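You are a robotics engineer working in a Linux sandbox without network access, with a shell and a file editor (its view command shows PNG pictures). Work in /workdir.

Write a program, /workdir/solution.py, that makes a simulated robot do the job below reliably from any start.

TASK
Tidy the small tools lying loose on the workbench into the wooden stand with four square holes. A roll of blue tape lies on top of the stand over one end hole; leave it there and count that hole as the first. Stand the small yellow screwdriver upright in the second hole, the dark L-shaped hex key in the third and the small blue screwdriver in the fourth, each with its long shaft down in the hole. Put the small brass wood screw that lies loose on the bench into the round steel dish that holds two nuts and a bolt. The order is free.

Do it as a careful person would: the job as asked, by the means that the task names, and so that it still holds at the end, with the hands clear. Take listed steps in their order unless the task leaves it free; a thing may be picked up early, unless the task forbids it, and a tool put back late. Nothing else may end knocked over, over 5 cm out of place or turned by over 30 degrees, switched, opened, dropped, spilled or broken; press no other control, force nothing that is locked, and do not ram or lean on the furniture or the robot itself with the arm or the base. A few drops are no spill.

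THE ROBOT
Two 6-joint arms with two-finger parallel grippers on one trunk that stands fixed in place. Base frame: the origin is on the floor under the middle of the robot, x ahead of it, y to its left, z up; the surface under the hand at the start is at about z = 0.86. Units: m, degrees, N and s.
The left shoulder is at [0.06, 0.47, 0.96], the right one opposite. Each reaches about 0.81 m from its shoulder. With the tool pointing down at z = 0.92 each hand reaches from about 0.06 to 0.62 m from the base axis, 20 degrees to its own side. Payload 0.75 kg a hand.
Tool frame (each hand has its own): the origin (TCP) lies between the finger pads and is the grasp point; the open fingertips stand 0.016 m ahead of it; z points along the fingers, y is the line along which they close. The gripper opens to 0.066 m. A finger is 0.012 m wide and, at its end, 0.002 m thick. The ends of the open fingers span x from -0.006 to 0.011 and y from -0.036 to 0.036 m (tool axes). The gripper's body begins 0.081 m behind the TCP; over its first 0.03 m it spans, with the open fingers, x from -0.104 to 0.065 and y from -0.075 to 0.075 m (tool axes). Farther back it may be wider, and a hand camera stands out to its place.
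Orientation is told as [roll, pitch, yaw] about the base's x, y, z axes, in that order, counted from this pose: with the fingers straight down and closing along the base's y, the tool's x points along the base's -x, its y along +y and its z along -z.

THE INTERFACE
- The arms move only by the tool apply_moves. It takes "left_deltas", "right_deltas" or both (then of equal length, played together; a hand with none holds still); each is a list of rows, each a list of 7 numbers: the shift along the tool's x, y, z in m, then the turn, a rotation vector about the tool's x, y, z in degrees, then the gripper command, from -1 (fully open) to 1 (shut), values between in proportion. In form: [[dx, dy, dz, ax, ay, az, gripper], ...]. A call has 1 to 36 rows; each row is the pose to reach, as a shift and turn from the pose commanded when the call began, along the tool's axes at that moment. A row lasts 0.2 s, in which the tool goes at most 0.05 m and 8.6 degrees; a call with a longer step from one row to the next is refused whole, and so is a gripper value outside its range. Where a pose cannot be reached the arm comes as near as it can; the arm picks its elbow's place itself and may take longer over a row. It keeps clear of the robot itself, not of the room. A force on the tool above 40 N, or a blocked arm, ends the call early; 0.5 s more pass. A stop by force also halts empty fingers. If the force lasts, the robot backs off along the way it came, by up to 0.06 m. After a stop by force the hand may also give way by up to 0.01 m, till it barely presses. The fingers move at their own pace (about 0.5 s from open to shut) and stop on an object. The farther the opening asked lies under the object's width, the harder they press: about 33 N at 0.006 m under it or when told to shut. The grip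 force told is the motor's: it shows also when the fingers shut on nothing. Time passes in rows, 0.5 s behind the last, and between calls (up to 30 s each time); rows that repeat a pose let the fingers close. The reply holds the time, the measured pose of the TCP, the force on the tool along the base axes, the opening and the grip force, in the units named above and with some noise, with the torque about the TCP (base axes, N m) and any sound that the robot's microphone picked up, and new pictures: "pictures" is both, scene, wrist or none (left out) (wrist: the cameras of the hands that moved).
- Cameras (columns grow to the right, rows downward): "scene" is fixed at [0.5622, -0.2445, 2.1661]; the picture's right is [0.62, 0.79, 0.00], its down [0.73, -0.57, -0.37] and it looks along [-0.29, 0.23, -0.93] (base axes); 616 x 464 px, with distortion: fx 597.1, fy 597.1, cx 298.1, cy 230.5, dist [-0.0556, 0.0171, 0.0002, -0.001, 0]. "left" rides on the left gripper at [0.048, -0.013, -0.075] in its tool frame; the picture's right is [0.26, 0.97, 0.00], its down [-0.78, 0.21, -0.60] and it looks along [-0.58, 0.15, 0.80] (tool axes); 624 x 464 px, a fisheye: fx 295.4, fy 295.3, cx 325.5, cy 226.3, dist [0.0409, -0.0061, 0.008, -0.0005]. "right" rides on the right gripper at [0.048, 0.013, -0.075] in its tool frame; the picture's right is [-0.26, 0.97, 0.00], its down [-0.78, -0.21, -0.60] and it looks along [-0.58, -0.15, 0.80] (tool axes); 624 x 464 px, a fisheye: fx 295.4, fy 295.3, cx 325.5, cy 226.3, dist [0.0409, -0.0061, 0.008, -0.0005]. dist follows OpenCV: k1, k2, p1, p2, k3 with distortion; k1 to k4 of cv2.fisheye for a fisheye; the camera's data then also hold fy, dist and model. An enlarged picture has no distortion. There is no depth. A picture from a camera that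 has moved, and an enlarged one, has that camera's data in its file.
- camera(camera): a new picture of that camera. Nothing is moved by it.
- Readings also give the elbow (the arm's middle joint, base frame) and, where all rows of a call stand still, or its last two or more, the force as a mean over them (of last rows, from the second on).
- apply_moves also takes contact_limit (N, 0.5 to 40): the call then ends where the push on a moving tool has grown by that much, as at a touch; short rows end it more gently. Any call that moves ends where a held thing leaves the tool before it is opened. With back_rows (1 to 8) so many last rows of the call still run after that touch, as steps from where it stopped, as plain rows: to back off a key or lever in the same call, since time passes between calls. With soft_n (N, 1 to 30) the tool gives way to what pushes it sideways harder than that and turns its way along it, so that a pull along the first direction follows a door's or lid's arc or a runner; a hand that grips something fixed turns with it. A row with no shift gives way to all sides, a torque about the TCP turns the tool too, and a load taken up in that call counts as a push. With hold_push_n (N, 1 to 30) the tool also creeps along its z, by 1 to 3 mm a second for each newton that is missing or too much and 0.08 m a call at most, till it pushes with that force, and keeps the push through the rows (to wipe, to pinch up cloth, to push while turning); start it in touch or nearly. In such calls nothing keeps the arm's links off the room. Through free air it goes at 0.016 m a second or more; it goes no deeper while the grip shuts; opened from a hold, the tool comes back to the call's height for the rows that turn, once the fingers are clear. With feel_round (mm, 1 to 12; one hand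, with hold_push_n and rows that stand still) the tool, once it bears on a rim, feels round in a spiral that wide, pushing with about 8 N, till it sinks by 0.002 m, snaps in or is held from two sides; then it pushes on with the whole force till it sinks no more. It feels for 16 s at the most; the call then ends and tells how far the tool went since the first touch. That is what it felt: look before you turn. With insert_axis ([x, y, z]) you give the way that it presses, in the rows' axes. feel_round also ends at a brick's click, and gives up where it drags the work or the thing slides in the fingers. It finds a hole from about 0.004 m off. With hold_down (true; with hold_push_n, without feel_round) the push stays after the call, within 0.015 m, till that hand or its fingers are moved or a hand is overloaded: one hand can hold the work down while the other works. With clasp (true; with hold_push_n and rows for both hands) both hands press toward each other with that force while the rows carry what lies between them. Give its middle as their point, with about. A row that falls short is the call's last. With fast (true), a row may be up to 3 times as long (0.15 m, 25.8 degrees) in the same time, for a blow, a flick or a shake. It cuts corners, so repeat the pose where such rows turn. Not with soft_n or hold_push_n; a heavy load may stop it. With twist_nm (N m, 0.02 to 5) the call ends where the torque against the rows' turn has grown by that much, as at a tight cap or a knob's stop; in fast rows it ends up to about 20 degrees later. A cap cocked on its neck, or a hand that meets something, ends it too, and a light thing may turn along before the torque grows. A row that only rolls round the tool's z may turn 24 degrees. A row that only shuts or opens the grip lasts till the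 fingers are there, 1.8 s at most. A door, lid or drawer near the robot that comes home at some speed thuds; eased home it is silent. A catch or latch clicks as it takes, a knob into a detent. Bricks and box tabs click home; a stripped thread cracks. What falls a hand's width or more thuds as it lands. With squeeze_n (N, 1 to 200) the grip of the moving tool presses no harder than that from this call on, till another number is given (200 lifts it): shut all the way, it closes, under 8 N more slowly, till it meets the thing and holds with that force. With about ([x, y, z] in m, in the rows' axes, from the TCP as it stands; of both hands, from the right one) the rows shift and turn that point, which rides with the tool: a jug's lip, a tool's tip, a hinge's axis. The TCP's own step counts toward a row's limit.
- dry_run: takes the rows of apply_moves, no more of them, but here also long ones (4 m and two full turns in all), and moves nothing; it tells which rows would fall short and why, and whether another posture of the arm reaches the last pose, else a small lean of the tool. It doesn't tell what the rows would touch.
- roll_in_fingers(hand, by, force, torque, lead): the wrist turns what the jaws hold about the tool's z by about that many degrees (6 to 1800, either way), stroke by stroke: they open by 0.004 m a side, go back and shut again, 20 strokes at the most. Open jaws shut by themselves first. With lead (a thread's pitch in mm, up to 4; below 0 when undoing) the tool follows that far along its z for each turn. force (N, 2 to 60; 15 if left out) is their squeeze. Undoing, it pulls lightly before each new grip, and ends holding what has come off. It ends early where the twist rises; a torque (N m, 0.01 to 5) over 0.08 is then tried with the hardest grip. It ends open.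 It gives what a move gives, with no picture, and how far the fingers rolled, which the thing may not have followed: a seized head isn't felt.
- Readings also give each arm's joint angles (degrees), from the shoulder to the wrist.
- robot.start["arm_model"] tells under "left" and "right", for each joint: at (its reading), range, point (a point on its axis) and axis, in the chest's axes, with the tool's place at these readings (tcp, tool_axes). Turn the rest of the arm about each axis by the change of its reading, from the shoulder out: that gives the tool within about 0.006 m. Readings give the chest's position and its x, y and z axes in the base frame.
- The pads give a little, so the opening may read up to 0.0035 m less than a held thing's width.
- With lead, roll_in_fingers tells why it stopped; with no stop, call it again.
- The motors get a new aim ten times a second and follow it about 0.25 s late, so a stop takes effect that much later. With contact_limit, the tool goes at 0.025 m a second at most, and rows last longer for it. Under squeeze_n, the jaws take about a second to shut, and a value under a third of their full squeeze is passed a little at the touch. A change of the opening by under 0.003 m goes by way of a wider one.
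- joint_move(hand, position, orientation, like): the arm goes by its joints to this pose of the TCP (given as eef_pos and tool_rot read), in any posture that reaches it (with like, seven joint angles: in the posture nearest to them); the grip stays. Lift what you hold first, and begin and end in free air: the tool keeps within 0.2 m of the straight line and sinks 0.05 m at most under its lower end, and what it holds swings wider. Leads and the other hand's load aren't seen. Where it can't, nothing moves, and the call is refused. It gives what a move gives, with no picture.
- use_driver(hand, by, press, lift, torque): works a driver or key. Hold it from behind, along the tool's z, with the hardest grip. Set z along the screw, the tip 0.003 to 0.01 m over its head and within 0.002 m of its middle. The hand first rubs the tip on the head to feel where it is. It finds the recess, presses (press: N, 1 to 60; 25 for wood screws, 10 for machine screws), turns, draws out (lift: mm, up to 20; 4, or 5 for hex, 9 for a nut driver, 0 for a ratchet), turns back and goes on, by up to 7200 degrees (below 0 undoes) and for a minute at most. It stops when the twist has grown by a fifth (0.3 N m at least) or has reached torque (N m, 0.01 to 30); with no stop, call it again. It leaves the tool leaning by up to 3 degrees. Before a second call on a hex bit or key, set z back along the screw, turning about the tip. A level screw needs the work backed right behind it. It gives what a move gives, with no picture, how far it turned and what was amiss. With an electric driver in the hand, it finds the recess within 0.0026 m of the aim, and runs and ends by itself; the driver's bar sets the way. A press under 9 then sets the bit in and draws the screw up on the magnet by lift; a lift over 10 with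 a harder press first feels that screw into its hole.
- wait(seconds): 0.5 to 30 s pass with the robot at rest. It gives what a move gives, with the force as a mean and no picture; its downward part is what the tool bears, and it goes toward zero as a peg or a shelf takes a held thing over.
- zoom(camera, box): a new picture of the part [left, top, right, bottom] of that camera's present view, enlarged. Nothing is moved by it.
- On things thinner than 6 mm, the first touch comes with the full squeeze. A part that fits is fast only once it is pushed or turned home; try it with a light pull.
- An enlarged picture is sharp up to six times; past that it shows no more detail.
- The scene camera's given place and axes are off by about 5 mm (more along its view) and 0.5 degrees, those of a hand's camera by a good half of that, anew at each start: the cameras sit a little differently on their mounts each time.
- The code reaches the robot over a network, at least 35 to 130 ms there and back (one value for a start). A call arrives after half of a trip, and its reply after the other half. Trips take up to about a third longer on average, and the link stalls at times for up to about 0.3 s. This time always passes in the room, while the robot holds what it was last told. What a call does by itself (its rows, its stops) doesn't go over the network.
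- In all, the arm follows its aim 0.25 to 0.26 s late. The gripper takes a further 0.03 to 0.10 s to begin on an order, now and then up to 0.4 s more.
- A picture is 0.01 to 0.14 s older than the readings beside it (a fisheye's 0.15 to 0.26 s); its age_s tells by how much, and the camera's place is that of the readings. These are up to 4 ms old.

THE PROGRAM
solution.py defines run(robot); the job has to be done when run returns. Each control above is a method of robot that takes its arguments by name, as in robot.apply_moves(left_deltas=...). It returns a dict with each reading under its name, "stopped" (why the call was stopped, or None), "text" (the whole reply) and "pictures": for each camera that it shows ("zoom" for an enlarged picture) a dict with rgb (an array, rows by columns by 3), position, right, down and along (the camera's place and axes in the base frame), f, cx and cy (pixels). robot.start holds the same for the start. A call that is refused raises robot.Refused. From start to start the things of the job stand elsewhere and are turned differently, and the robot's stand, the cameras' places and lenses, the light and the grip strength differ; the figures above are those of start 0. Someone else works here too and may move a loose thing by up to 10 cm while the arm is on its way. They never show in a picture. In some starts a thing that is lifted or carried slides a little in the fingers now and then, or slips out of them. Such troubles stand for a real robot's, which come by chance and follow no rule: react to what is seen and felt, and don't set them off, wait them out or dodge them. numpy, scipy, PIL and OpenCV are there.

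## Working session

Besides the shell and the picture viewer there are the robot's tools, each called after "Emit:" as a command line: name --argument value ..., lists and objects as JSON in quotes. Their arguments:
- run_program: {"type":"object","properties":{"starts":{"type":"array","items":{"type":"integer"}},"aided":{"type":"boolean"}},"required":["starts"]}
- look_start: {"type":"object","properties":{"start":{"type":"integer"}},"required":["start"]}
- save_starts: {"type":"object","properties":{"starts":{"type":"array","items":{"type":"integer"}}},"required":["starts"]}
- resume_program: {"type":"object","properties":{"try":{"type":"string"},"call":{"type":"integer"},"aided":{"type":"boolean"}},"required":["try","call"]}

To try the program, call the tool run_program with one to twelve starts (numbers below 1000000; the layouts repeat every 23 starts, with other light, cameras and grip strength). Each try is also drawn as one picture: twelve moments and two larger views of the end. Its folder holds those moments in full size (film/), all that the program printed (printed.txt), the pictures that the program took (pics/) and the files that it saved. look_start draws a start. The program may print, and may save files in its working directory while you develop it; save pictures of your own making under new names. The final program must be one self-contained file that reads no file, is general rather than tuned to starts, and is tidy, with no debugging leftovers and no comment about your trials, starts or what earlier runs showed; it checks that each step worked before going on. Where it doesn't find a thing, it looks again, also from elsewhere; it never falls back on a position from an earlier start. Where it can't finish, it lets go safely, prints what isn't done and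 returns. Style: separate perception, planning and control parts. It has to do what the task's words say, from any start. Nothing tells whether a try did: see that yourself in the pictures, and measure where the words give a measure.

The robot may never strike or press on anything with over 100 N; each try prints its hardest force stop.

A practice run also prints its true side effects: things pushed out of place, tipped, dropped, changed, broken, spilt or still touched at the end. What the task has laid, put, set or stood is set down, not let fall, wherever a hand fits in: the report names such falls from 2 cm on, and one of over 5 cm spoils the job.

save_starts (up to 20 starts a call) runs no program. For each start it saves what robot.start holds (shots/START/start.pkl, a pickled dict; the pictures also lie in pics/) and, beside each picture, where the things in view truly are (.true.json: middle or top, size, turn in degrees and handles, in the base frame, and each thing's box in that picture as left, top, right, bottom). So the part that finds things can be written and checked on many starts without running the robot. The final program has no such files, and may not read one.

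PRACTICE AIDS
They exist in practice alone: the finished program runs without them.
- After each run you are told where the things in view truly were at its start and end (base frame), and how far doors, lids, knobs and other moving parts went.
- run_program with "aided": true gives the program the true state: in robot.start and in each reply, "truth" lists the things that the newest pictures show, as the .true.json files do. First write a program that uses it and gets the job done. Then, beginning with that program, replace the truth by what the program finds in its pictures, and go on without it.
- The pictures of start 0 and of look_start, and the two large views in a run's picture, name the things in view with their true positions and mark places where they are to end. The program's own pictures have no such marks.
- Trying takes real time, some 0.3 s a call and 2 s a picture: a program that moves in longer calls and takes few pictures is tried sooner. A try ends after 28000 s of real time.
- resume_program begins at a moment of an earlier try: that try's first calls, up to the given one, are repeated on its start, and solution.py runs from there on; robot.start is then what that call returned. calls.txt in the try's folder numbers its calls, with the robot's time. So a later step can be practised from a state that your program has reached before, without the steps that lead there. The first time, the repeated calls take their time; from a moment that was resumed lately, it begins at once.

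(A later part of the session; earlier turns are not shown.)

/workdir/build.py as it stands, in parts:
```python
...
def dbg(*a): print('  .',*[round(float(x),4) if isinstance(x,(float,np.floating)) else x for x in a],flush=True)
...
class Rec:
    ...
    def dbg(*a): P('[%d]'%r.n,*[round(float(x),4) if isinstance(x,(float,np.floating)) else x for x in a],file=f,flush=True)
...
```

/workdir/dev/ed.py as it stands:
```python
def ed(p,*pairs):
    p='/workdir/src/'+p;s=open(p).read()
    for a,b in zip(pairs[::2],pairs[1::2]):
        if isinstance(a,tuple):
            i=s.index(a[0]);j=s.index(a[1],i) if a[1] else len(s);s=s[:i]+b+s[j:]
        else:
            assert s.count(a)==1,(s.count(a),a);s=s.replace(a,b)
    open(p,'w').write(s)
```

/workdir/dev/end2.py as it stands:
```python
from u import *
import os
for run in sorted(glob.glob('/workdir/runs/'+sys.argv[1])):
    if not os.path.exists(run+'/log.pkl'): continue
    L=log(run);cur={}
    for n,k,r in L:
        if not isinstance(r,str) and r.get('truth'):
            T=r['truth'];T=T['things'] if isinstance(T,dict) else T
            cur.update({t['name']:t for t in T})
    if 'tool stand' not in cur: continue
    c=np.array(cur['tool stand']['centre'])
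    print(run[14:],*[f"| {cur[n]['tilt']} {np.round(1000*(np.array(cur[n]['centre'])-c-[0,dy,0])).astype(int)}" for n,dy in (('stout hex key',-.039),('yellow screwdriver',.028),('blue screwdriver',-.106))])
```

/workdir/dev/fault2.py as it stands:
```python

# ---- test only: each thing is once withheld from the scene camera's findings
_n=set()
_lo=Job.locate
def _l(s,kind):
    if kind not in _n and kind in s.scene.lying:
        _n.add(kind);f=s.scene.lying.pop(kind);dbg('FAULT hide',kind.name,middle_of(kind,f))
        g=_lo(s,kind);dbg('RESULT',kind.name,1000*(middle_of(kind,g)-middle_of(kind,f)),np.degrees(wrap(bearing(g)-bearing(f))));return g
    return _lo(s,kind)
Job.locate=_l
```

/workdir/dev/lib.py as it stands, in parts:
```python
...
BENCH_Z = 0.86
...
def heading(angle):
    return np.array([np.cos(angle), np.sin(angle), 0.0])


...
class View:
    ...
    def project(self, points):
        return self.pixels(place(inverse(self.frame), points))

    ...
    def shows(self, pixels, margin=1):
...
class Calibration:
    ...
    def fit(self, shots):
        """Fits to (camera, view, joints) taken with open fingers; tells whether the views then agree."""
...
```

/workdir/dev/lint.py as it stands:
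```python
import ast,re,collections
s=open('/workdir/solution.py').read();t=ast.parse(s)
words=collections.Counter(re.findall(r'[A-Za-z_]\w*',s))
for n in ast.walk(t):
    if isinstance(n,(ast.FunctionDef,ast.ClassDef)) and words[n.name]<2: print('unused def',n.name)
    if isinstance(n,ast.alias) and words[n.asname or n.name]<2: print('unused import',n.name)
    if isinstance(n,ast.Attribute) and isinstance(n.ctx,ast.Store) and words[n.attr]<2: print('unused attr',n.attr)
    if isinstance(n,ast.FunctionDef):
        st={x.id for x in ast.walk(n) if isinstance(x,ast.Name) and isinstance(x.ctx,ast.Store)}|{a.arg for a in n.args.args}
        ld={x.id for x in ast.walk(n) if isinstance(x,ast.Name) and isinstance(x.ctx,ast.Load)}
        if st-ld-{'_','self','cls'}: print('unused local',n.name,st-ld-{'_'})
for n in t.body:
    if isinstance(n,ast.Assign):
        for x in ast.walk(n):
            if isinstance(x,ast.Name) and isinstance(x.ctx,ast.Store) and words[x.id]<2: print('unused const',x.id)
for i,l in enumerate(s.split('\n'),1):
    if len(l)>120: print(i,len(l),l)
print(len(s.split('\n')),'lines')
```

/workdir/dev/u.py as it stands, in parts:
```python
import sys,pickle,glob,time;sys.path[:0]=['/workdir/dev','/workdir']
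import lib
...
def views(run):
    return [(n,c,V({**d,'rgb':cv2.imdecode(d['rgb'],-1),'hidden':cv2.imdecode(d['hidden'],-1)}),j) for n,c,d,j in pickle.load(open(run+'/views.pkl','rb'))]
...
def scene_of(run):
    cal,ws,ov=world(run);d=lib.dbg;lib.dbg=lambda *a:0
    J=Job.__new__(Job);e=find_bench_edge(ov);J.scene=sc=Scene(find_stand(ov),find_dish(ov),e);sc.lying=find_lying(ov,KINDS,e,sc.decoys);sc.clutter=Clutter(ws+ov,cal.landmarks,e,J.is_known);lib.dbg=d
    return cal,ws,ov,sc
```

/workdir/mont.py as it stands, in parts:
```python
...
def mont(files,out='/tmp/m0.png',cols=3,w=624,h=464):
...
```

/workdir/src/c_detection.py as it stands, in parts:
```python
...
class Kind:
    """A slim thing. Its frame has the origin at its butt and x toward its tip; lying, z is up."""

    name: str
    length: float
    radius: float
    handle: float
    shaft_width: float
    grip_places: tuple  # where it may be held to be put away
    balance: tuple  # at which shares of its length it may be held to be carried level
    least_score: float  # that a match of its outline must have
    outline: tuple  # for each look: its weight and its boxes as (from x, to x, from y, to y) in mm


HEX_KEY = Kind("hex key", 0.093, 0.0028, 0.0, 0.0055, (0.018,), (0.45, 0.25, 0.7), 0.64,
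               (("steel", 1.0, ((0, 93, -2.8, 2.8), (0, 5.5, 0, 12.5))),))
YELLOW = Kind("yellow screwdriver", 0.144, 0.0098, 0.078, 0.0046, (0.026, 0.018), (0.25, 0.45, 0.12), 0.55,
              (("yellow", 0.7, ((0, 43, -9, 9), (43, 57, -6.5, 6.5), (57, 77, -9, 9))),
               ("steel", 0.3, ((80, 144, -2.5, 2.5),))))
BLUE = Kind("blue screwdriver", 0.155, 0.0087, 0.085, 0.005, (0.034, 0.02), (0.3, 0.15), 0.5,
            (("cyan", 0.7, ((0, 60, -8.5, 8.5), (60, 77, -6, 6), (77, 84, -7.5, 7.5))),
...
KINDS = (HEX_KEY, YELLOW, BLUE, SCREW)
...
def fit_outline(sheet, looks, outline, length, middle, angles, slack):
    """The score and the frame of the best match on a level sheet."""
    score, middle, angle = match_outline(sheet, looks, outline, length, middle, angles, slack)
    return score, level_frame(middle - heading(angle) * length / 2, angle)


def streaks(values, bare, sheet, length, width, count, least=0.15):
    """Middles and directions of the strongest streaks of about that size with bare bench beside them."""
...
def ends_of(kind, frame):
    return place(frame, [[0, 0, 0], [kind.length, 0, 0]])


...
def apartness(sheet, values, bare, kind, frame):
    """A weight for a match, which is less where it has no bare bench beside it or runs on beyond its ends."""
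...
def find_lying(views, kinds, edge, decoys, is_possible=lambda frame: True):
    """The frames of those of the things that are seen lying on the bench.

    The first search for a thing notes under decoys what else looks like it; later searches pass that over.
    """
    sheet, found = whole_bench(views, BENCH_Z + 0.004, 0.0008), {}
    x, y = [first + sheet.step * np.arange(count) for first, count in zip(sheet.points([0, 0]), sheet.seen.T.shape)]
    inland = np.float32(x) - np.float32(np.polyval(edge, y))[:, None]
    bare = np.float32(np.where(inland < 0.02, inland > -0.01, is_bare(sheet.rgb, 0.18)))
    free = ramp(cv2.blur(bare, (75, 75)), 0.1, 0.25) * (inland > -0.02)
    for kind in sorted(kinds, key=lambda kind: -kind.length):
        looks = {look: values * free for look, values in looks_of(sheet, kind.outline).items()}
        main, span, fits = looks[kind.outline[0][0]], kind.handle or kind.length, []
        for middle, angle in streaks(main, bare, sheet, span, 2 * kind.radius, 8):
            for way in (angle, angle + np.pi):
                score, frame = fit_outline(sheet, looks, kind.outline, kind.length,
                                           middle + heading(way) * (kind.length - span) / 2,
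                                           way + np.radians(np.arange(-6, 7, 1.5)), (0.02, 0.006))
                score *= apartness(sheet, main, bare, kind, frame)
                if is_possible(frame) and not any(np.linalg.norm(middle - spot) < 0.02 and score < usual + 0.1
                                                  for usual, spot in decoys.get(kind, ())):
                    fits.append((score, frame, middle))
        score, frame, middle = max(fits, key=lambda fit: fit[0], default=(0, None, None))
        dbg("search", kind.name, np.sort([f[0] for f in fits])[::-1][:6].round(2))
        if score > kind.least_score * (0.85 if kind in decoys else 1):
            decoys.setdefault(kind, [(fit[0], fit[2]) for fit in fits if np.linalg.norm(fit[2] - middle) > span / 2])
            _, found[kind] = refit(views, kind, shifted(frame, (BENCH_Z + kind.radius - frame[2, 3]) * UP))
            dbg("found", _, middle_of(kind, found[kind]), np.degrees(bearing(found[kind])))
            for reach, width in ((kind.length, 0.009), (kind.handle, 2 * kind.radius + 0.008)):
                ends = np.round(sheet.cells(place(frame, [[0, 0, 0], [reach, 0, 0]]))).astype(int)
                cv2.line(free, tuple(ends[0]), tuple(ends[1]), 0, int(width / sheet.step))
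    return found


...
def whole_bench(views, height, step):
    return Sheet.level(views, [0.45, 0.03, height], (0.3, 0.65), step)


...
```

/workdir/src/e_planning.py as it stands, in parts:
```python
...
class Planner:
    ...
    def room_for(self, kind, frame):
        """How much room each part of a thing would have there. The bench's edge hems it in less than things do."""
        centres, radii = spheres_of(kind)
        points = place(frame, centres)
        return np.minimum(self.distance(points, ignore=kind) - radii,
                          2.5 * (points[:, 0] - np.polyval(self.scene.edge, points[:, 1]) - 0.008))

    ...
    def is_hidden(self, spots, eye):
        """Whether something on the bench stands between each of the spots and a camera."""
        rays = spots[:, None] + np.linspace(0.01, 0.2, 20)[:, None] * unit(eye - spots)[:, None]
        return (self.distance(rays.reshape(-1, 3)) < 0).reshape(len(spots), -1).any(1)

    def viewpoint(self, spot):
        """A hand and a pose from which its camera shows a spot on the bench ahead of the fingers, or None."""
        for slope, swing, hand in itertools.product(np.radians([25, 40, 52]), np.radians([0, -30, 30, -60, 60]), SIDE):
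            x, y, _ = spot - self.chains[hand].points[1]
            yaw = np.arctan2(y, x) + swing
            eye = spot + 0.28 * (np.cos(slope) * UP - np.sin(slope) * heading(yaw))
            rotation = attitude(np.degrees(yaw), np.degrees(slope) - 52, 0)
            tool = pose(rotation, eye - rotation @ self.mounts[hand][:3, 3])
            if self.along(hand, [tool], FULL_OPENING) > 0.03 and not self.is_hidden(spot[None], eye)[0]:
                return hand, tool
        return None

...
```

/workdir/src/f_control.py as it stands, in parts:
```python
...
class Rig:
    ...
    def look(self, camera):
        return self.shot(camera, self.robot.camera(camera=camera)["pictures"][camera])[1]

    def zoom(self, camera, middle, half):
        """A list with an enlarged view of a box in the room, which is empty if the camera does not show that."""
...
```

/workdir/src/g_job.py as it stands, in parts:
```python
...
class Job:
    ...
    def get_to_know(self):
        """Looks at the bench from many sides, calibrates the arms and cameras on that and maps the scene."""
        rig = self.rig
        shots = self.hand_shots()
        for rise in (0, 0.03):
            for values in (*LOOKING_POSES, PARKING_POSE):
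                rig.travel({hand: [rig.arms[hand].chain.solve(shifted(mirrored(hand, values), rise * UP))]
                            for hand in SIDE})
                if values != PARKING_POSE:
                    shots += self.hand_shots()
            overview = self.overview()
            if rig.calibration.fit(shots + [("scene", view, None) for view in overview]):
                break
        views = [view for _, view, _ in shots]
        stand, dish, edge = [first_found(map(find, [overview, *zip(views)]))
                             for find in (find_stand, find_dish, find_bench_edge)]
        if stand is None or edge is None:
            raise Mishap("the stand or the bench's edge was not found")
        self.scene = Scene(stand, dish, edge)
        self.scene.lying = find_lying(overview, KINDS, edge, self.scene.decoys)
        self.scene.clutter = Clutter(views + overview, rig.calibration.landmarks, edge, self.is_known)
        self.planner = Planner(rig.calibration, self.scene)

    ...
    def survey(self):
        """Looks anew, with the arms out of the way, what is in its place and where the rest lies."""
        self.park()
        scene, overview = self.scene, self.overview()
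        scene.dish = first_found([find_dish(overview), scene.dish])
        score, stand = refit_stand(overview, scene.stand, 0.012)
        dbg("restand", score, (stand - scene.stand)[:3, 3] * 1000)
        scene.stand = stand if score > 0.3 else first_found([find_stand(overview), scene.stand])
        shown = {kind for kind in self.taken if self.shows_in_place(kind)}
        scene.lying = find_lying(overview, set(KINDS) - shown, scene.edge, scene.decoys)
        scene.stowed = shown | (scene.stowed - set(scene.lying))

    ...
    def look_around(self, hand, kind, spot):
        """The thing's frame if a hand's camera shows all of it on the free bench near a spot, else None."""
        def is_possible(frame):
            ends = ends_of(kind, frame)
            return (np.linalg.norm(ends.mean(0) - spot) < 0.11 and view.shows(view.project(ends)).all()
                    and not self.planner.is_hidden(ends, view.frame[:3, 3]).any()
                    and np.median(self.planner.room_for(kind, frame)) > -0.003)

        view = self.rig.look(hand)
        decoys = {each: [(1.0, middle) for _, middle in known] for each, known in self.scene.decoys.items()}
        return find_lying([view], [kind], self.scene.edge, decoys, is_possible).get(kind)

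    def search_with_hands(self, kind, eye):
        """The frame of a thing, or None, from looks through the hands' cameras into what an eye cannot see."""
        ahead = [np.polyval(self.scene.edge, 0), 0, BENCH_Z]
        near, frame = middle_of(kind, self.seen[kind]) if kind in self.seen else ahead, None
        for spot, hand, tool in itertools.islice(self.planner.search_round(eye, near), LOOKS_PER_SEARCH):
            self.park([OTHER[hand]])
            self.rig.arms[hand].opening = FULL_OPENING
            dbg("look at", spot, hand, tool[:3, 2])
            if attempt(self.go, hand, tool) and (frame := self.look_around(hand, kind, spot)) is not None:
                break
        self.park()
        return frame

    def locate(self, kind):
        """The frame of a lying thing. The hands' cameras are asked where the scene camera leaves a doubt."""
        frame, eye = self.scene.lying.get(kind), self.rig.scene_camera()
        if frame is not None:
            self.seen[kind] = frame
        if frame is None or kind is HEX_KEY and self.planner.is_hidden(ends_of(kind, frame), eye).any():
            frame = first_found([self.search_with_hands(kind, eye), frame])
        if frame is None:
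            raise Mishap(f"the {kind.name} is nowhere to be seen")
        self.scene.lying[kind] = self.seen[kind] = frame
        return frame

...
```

```bash
cd /workdir && python - <<'E'
import sys;sys.path.insert(0,'/workdir/dev')
from ed import ed
ed('c_detection.py','(0.45, 0.25, 0.7), 0.64,','(0.45, 0.25, 0.7), 0.66,','(0.25, 0.45, 0.12), 0.55,','(0.25, 0.45, 0.12), 0.7,','(0.3, 0.15), 0.5,','(0.3, 0.15), 0.7,',
'least_score: float  # that a match of its outline must have','sure_score: float  # from which on a match of its outline leaves no doubt',
'''    """The frames of those of the things that are seen lying on the bench.

    The first search for a thing notes''','''    """The frames of those of the things that seem to lie on the bench, and the set of those that surely do.

    The first sure match of a thing notes''',
'    sheet, found = whole_bench(views, BENCH_Z + 0.004, 0.0008), {}','    sheet, found, sure = whole_bench(views, BENCH_Z + 0.004, 0.0008), {}, set()',
('            for way in (angle, angle + np.pi):\n                score, frame = fit_outline(sheet, looks, kind.outline, kind.length,','            _, found[kind] = refit'),
'''            ways = [fit_outline(sheet, looks, kind.outline, kind.length, middle + heading(way) * overhang,
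                                way + np.radians(np.arange(-6, 7, 1.5)), (0.02, 0.006))
                    for way in (angle, angle + np.pi)]
            score, frame = max(((score * apartness(sheet, main, bare, kind, frame), frame) for score, frame in ways),
                               key=lambda fit: fit[0])
            if is_possible(frame) and not any(np.linalg.norm(middle - spot) < 0.02 and score < usual + 0.1
                                              for usual, spot in decoys.get(kind, ())):
                fits.append((score, frame, middle))
        score, frame, middle = max(fits, key=lambda fit: fit[0], default=(0, None, None))
        dbg("search", kind.name, np.sort([f[0] for f in fits])[::-1][:6].round(2))
        if score > kind.sure_score:
            sure.add(kind)
            decoys.setdefault(kind, [(fit[0], fit[2]) for fit in fits if np.linalg.norm(fit[2] - middle) > span / 2])
        if score > 0.36:
''',
'''        for middle, angle in streaks(main, bare, sheet, span, 2 * kind.radius, 8):
''','''        overhang = (kind.length - span) / 2
        for middle, angle in streaks(main, bare, sheet, span, 2 * kind.radius, 8):
''')
ed('g_job.py',
'self.scene.lying = find_lying(overview, KINDS','self.scene.lying, self.scene.sure = find_lying(overview, KINDS',
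'scene.lying = find_lying(overview, set(KINDS)','scene.lying, scene.sure = find_lying(overview, set(KINDS)',
'''        return find_lying([view], [kind], self.scene.edge, decoys, is_possible).get(kind)
''','''        found, sure = find_lying([view], [kind], self.scene.edge, decoys, is_possible)
        return found[kind] if sure else None
''',
'''        if frame is not None:
            self.seen[kind] = frame
        if frame is None or kind is HEX_KEY and''','''        if kind in self.scene.sure or frame is not None and kind not in self.seen:
            self.seen[kind] = frame
        if kind not in self.scene.sure or kind is HEX_KEY and''')
E
grep -n "^class Scene" -A14 src/c_detection.py; sed -i 's/sc.lying=find_lying(ov,KINDS,e,sc.decoys)/sc.lying,sc.sure=find_lying(ov,KINDS,e,sc.decoys)/' dev/u.py; python build.py lib; python - <<'E'
import sys;sys.path[:0]=['/workdir/dev']
from u import *
vs=[(n,c,v) for n,c,v,j in views('/workdir/runs/022_start135') if c=='left' and 400<n<424]
ims=[]
for n,c,v in (vs[0],vs[-2],vs[-1]):
    im=v.rgb.copy();im[v.hidden>0]=im[v.hidden>0]*.6+[80,0,0];cv2.circle(im,tuple(v.project(np.array([[.34,.297,.863]]))[0].astype(int)),30,(0,255,0),1);ims.append(im)
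mont(ims,cols=3,w=440,h=330)
E
```

```text
517:class Scene:
518-    """What is known of the bench."""
519-
520-    stand: np.ndarray
521-    dish: np.ndarray
522-    edge: np.ndarray
523-    clutter: Clutter = None
524-    lying: dict = field(default_factory=dict)
525-    stowed: set = field(default_factory=set)
526-    decoys: dict = field(default_factory=dict)
```

View /tmp/m0.png

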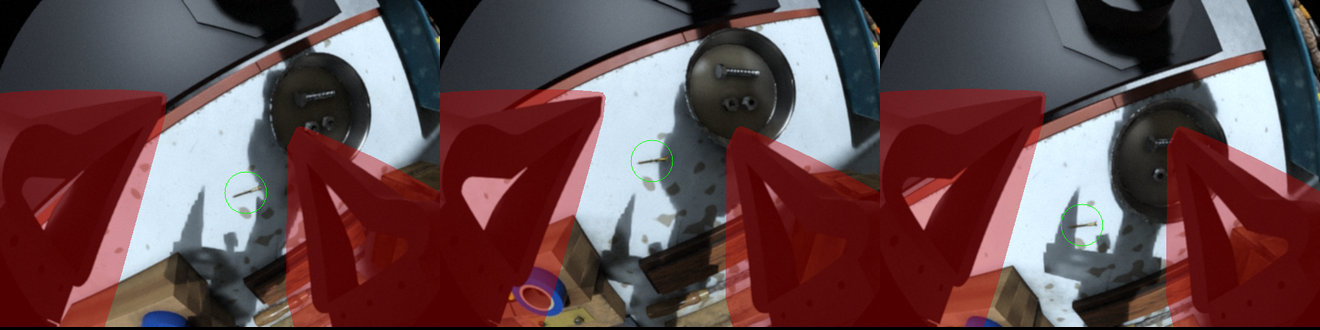

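```bash
cd /workdir && python - <<'E'
import sys;sys.path.insert(0,'/workdir/dev')
from ed import ed
ed('c_detection.py','''    stowed: set =''','''    sure: set = field(default_factory=set)  # the lying things that the scene camera showed beyond doubt
    stowed: set =''',
'''int(width / sheet.step))
    return found
''','''int(width / sheet.step))
    return found, sure
''')
ed('e_planning.py','np.radians([25, 40, 52])','np.radians([20, 35, 50])','np.degrees(slope) - 52','np.degrees(slope) - 20')
ed('g_job.py',
('        def is_possible(frame):','    def search_with_hands'),'''        def is_possible(frame):
            ends = ends_of(kind, frame)
            shown = views[0].shows(views[0].project(ends)) & ~self.planner.is_hidden(ends, views[0].frame[:3, 3])
            return shown.all() and np.median(self.planner.room_for(kind, frame)) > -0.003

        views = self.rig.zoom(hand, spot, (0.06 + kind.length / 2) * np.array([1, 1, 0])) or [self.rig.look(hand)]
        decoys = {each: [(1.0, middle) for _, middle in known] for each, known in self.scene.decoys.items()}
        found, sure = find_lying(views, [kind], self.scene.edge, decoys, is_possible)
        return found[kind] if sure else None

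''')
E
sed -i 's/_n.add(kind);f=/_n.add(kind);s.scene.sure.discard(kind);f=/; s/^        g=_lo/        s.seen[kind]=shifted(f,[-.05,.06,0]);g=_lo/' dev/fault2.py
python build.py final && python dev/lint.py; python build.py dev/fault2.py
```

```text
1963 lines
```

Emit:
run_program --starts '[135,124,129]' --aided true

```text
start 135: the program ran to its end; ended at 647 s after 352 calls; force stops 0; side effects: none; picture: runs/023_start135/film.png
truly, at the start (base frame, m): blue screwdriver middle [0.342, -0.241, 0.868], turned 47.0 degrees; stout hex key middle [0.269, -0.085, 0.863], turned 4.0 degrees; yellow screwdriver middle [0.233, 0.164, 0.87], turned 74.0 degrees; brass wood screw middle [0.335, 0.3, 0.863], turned -103.0 degrees; steel parts dish middle [0.291, 0.435, 0.881], turned 71.0 degrees; insulating tape middle [0.4, 0.125, 0.959], turned -90.0 degrees; tool stand middle [0.4, 0.03, 0.905], turned -90.0 degrees; nail middle [0.505, -0.13, 0.946], slid to 0.0 (shut 0.0, open 0.029); left screw middle [0.505, 0.095, 0.917], turned to -1080.0 degrees (shut -1080.0, open 0.0); nut middle [0.304, 0.418, 0.878], turned 76.0 degrees; oilstone middle [0.502, 0.33, 0.876], turned -90.0 degrees; right screw middle [0.505, 0.015, 0.909], turned to 0.0 degrees (shut -1080.0, open 0.0); nut middle [0.311, 0.445, 0.878], turned 81.0 degrees; bolt middle [0.27, 0.442, 0.883], turned 70.0 degrees; pine block middle [0.505, -0.185, 0.895], turned -90.0 degrees; beech block with a brass plate middle [0.505, 0.055, 0.883], turned -90.0 degrees
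truly, at the end (base frame, m): blue screwdriver middle [0.394, -0.078, 0.949], turned -14.0 degrees; yellow screwdriver middle [0.396, 0.055, 0.944], turned -6.0 degrees; brass wood screw middle [0.284, 0.403, 0.877], turned 80.0 degrees; steel parts dish middle [0.291, 0.435, 0.881], turned 71.0 degrees; vice jaw middle [0.203, -0.73, 0.93], slid to 0.0 (shut 0.0, open 0.08); big screwdriver middle [0.205, 0.692, 0.896], turned -172.0 degrees; oak chisel middle [0.238, 0.766, 0.901], turned 21.0 degrees; maroon screwdriver middle [0.226, 0.712, 0.889], turned -172.0 degrees; long chisel middle [0.248, 0.692, 0.887], turned 180.0 degrees; vice screw bar middle [0.128, -0.73, 0.906], turned to 0.0 degrees (shut 0.0, open 200.0); orange pliers middle [0.261, 0.794, 0.899], turned -155.0 degrees; orange pliers handle middle [0.244, 0.794, 0.898], turned to 0.0 degrees (shut 0.0, open 28.0); split chisel handle middle [0.165, 0.721, 0.884], turned 6.0 degrees; wide chisel middle [0.235, 0.746, 0.882], turned 178.0 degrees; rusty bolster middle [0.262, 0.826, 0.906], turned 179.0 degrees; tool tub middle [0.234, 0.8, 0.902], turned -90.0 degrees
truly, parts that move: nail slides from 0 (shut) to 29 (open) mm: 0 at the start, 0 to 0 on the way, 0 at the end; left screw turns from -1080 (shut) to 0 (open) degrees: -1080 at the start, -1080 to -1080 on the way, -1080 at the end; right screw turns from -1080 (shut) to 0 (open) degrees: 0 at the start, 0 to 0 on the way, 0 at the end; left screw thread slides from -8 (shut) to 0 (open) mm: -7.5 at the start, -7.5 to -7.5 on the way, -7.5 at the end; vice jaw slides from 0 (shut) to 80 (open) mm: 0 at the start, 0 to 0 on the way, 0 at the end; vice screw bar turns from 0 (shut) to 200 (open) degrees: 0 at the start, 0 to 0 on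 the way, 0 at the end; orange pliers handle turns from 0 (shut) to 28 (open) degrees: 0 at the start, 0 to 0 on the way, 0 at the end
Mishap: a move was stopped: stopped in row 10 (left hand): the held thing left the tool; the commanded pose is now the measured one.
Everything is put away.

start 124: the program ran to its end; ended at 491 s after 275 calls; force stops 0; side effects: none; picture: runs/023_start124/film.png
truly, at the start (base frame, m): blue screwdriver middle [0.399, -0.31, 0.868], turned 8.0 degrees; fourth hole of the tool stand top [0.45, -0.076, 0.872], turned -90.0 degrees; stout hex key middle [0.354, 0.027, 0.863], turned 116.0 degrees; third hole of the tool stand top [0.45, -0.009, 0.872], turned -90.0 degrees; yellow screwdriver middle [0.307, 0.224, 0.87], turned -126.0 degrees; brass wood screw middle [0.553, 0.191, 0.863], turned -177.0 degrees; steel parts dish middle [0.332, 0.441, 0.881], turned -50.0 degrees; insulating tape middle [0.45, 0.125, 0.959], turned -90.0 degrees; tool stand middle [0.45, 0.03, 0.905], turned -90.0 degrees; nail middle [0.555, -0.13, 0.946], slid to 0.0 (shut 0.0, open 0.029); right screw middle [0.555, 0.015, 0.909], turned to 0.0 degrees (shut -1080.0, open 0.0); left screw middle [0.555, 0.095, 0.917], turned to -1080.0 degrees (shut -1080.0, open 0.0); nut middle [0.33, 0.418, 0.878], turned -40.0 degrees; beech block with a brass plate middle [0.555, 0.055, 0.883], turned -90.0 degrees; pine block middle [0.555, -0.185, 0.895], turned -90.0 degrees; nut middle [0.31, 0.439, 0.878], turned -45.0 degrees
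truly, at the end (base frame, m): blue screwdriver middle [0.444, -0.07, 0.949], turned -53.0 degrees; fourth hole of the tool stand top [0.45, -0.076, 0.872], turned -90.0 degrees; stout hex key middle [0.459, 0.002, 0.919], turned -30.0 degrees; third hole of the tool stand top [0.45, -0.009, 0.872], turned -90.0 degrees; yellow screwdriver middle [0.446, 0.058, 0.944], turned -9.0 degrees; brass wood screw middle [0.315, 0.463, 0.877], turned -40.0 degrees; steel parts dish middle [0.332, 0.441, 0.881], turned -50.0 degrees; vice jaw middle [0.253, -0.73, 0.93], slid to 0.0 (shut 0.0, open 0.08); big screwdriver middle [0.255, 0.692, 0.896], turned -172.0 degrees; vice screw bar middle [0.178, -0.73, 0.906], turned to 0.0 degrees (shut 0.0, open 200.0); split chisel handle middle [0.215, 0.721, 0.884], turned 6.0 degrees; oak chisel middle [0.288, 0.766, 0.901], turned 21.0 degrees; long chisel middle [0.298, 0.692, 0.887], turned 180.0 degrees; ash tool handle middle [0.163, 0.782, 0.896], turned -78.0 degrees; wide chisel middle [0.285, 0.746, 0.882], turned 178.0 degrees; stubby screwdriver middle [0.191, 0.818, 0.886], turned 97.0 degrees
truly, parts that move: nail slides from 0 (shut) to 29 (open) mm: 0 at the start, 0 to 0 on the way, 0 at the end; right screw turns from -1080 (shut) to 0 (open) degrees: 0 at the start, 0 to 0 on the way, 0 at the end; left screw turns from -1080 (shut) to 0 (open) degrees: -1080 at the start, -1080 to -1080 on the way, -1080 at the end; vice jaw slides from 0 (shut) to 80 (open) mm: 0 at the start, 0 to 0 on the way, 0 at the end; vice screw bar turns from 0 (shut) to 200 (open) degrees: 0 at the start, 0 to 0 on the way, 0 at the end; left screw thread slides from -8 (shut) to 0 (open) mm: -7.5 at the start, -7.5 to -7.5 on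 the way, -7.5 at the end
Everything is put away.

start 129: the program ran to its end; ended at 697 s after 401 calls; force stops 0; side effects: none; picture: runs/023_start129/film.png
truly, at the start (base frame, m): blue screwdriver middle [0.378, -0.267, 0.868], turned 85.0 degrees; fourth hole of the tool stand top [0.45, -0.126, 0.872], turned -90.0 degrees; stout hex key middle [0.335, -0.147, 0.863], turned -10.0 degrees; third hole of the tool stand top [0.45, -0.059, 0.872], turned -90.0 degrees; yellow screwdriver middle [0.315, 0.106, 0.87], turned 137.0 degrees; second hole of the tool stand top [0.45, 0.008, 0.872], turned -90.0 degrees; brass wood screw middle [0.324, 0.188, 0.863], turned 171.0 degrees; steel parts dish middle [0.347, 0.354, 0.881], turned 15.0 degrees; insulating tape middle [0.45, 0.075, 0.959], turned -90.0 degrees; tool stand middle [0.45, -0.02, 0.905], turned -90.0 degrees; nut middle [0.34, 0.333, 0.878], turned 20.0 degrees; nut middle [0.367, 0.342, 0.878], turned 25.0 degrees; nail middle [0.555, -0.18, 0.946], slid to 0.0 (shut 0.0, open 0.029); bolt middle [0.342, 0.375, 0.883], turned 15.0 degrees; right screw middle [0.555, -0.035, 0.909], turned to 0.0 degrees (shut -1080.0, open 0.0); left screw middle [0.555, 0.045, 0.917], turned to -1080.0 degrees (shut -1080.0, open 0.0)
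truly, at the end (base frame, m): blue screwdriver middle [0.444, -0.127, 0.949], turned -3.0 degrees; fourth hole of the tool stand top [0.45, -0.126, 0.872], turned -90.0 degrees; stout hex key middle [0.459, -0.058, 0.918], turned -64.0 degrees; yellow screwdriver middle [0.446, 0.008, 0.944], turned 2.0 degrees; second hole of the tool stand top [0.45, 0.008, 0.872], turned -90.0 degrees; brass wood screw middle [0.316, 0.342, 0.877], turned 121.0 degrees; steel parts dish middle [0.347, 0.354, 0.881], turned 15.0 degrees; big screwdriver middle [0.255, 0.642, 0.896], turned -172.0 degrees; oak chisel middle [0.288, 0.716, 0.901], turned 21.0 degrees; vice jaw middle [0.252, -0.78, 0.93], slid to 0.0 (shut 0.0, open 0.08); ash tool handle middle [0.163, 0.732, 0.896], turned -78.0 degrees; orange pliers middle [0.312, 0.744, 0.899], turned -155.0 degrees; maroon screwdriver middle [0.276, 0.662, 0.889], turned -172.0 degrees; stubby screwdriver middle [0.191, 0.768, 0.886], turned 97.0 degrees; split chisel handle middle [0.215, 0.671, 0.884], turned 6.0 degrees; orange pliers handle middle [0.294, 0.744, 0.898], turned to 0.0 degrees (shut 0.0, open 28.0)
truly, parts that move: nail slides from 0 (shut) to 29 (open) mm: 0 at the start, 0 to 0 on the way, 0 at the end; right screw turns from -1080 (shut) to 0 (open) degrees: 0 at the start, 0 to 0 on the way, 0 at the end; left screw turns from -1080 (shut) to 0 (open) degrees: -1080 at the start, -1080 to -1080 on the way, -1080 at the end; vice jaw slides from 0 (shut) to 80 (open) mm: 0 at the start, 0 to 0 on the way, 0 at the end; vice screw bar turns from 0 (shut) to 200 (open) degrees: 0 at the start, 0 to 0 on the way, 0 at the end; orange pliers handle turns from 0 (shut) to 28 (open) degrees: 0 at the start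, 0 to 0 on the way, 0 at the end; left screw thread slides from -8 (shut) to 0 (open) mm: -7.5 at the start, -7.5 to -7.5 on the way, -7.5 at the end
Mishap: a move was stopped: stopped in row 9 (right hand): the held thing left the tool; the commanded pose is now the measured one.
Everything is put away.
```

```bash
cd /workdir && for s in 135 124 129; do echo "== $s"; awk '/look at/{n++;next} /RESULT|PRINT/{if(n)print "looks",n; n=0; print}' runs/023_start$s/dbg.txt | cut -c1-220; done; python dev/end2.py '023*'
```

```text
== 135
looks 1
[46] RESULT hex key [-1.297 -1.591  0.   ] 0.0
[112] PRINT Mishap: a move was stopped: stopped in row 10 (left hand): the held thing left the tool; the commanded pose is now the measured one.
looks 1
[183] RESULT yellow screwdriver [ 1.608 -0.851  0.   ] -2.5
looks 1
[244] RESULT blue screwdriver [ 0.355 -0.498  0.   ] -0.5
looks 2
[310] RESULT brass screw [0.509 0.375 0.   ] -2.5
[352] PRINT Everything is put away.
== 124
looks 3
[50] RESULT hex key [-1.771  3.306  0.   ] 0.5
looks 1
[106] RESULT yellow screwdriver [ 0.872 -0.13   0.   ] 1.5
looks 2
[167] RESULT blue screwdriver [1.463 0.157 0.   ] 0.0
looks 1
[228] RESULT brass screw [2.454 0.646 0.   ] -0.5
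[275] PRINT Everything is put away.
== 129
looks 1
[48] RESULT hex key [-0.127  1.035  0.   ] 0.0
[105] PRINT Mishap: a move was stopped: stopped in row 9 (right hand): the held thing left the tool; the commanded pose is now the measured one.
looks 2
[174] RESULT yellow screwdriver [ 1.347 -0.157  0.   ] -0.5
looks 1
[294] RESULT blue screwdriver [-0.251  0.643  0.   ] 1.0
looks 1
[360] RESULT brass screw [0.953 1.138 0.   ] -1.5
[401] PRINT Everything is put away.
023_start124 | 84 [ 9 11 14] | 95 [-4  0 39] | 94 [-6  6 44]
023_start129 | 75 [ 9  1 13] | 93 [-4  0 39] | 92 [-6 -1 44]
023_start135 | 82 [ 7 10 14] | 94 [-4 -3 39] | 94 [-6 -2 44]
```

```bash
cd /workdir && python build.py final && python dev/lint.py && cp solution.py dev/solution_024.py && md5sum solution.py && wc -l solution.py && grep -n "dbg\|fault\|open(\|pickle" solution.py | head
```

```text
1963 lines
3d21694dc6b6f50fa7a4d82ce9732be1  solution.py
1962 solution.py
708:        score, frame, middle = max(fits, key=lambda fit: fit[0], default=(0, None, None))
711:            decoys.setdefault(kind, [(fit[0], fit[2]) for fit in fits if np.linalg.norm(fit[2] - middle) > span / 2])
783:    score, stand = max(fits, key=lambda fit: fit[0], default=(0, None))
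952:    lying: dict = field(default_factory=dict)
953:    sure: set = field(default_factory=set)  # the lying things that the scene camera showed beyond doubt
954:    stowed: set = field(default_factory=set)
955:    decoys: dict = field(default_factory=dict)
1181:        return min(found, default=None)
1259:            if max(gains, default=0) > 0.001:
```

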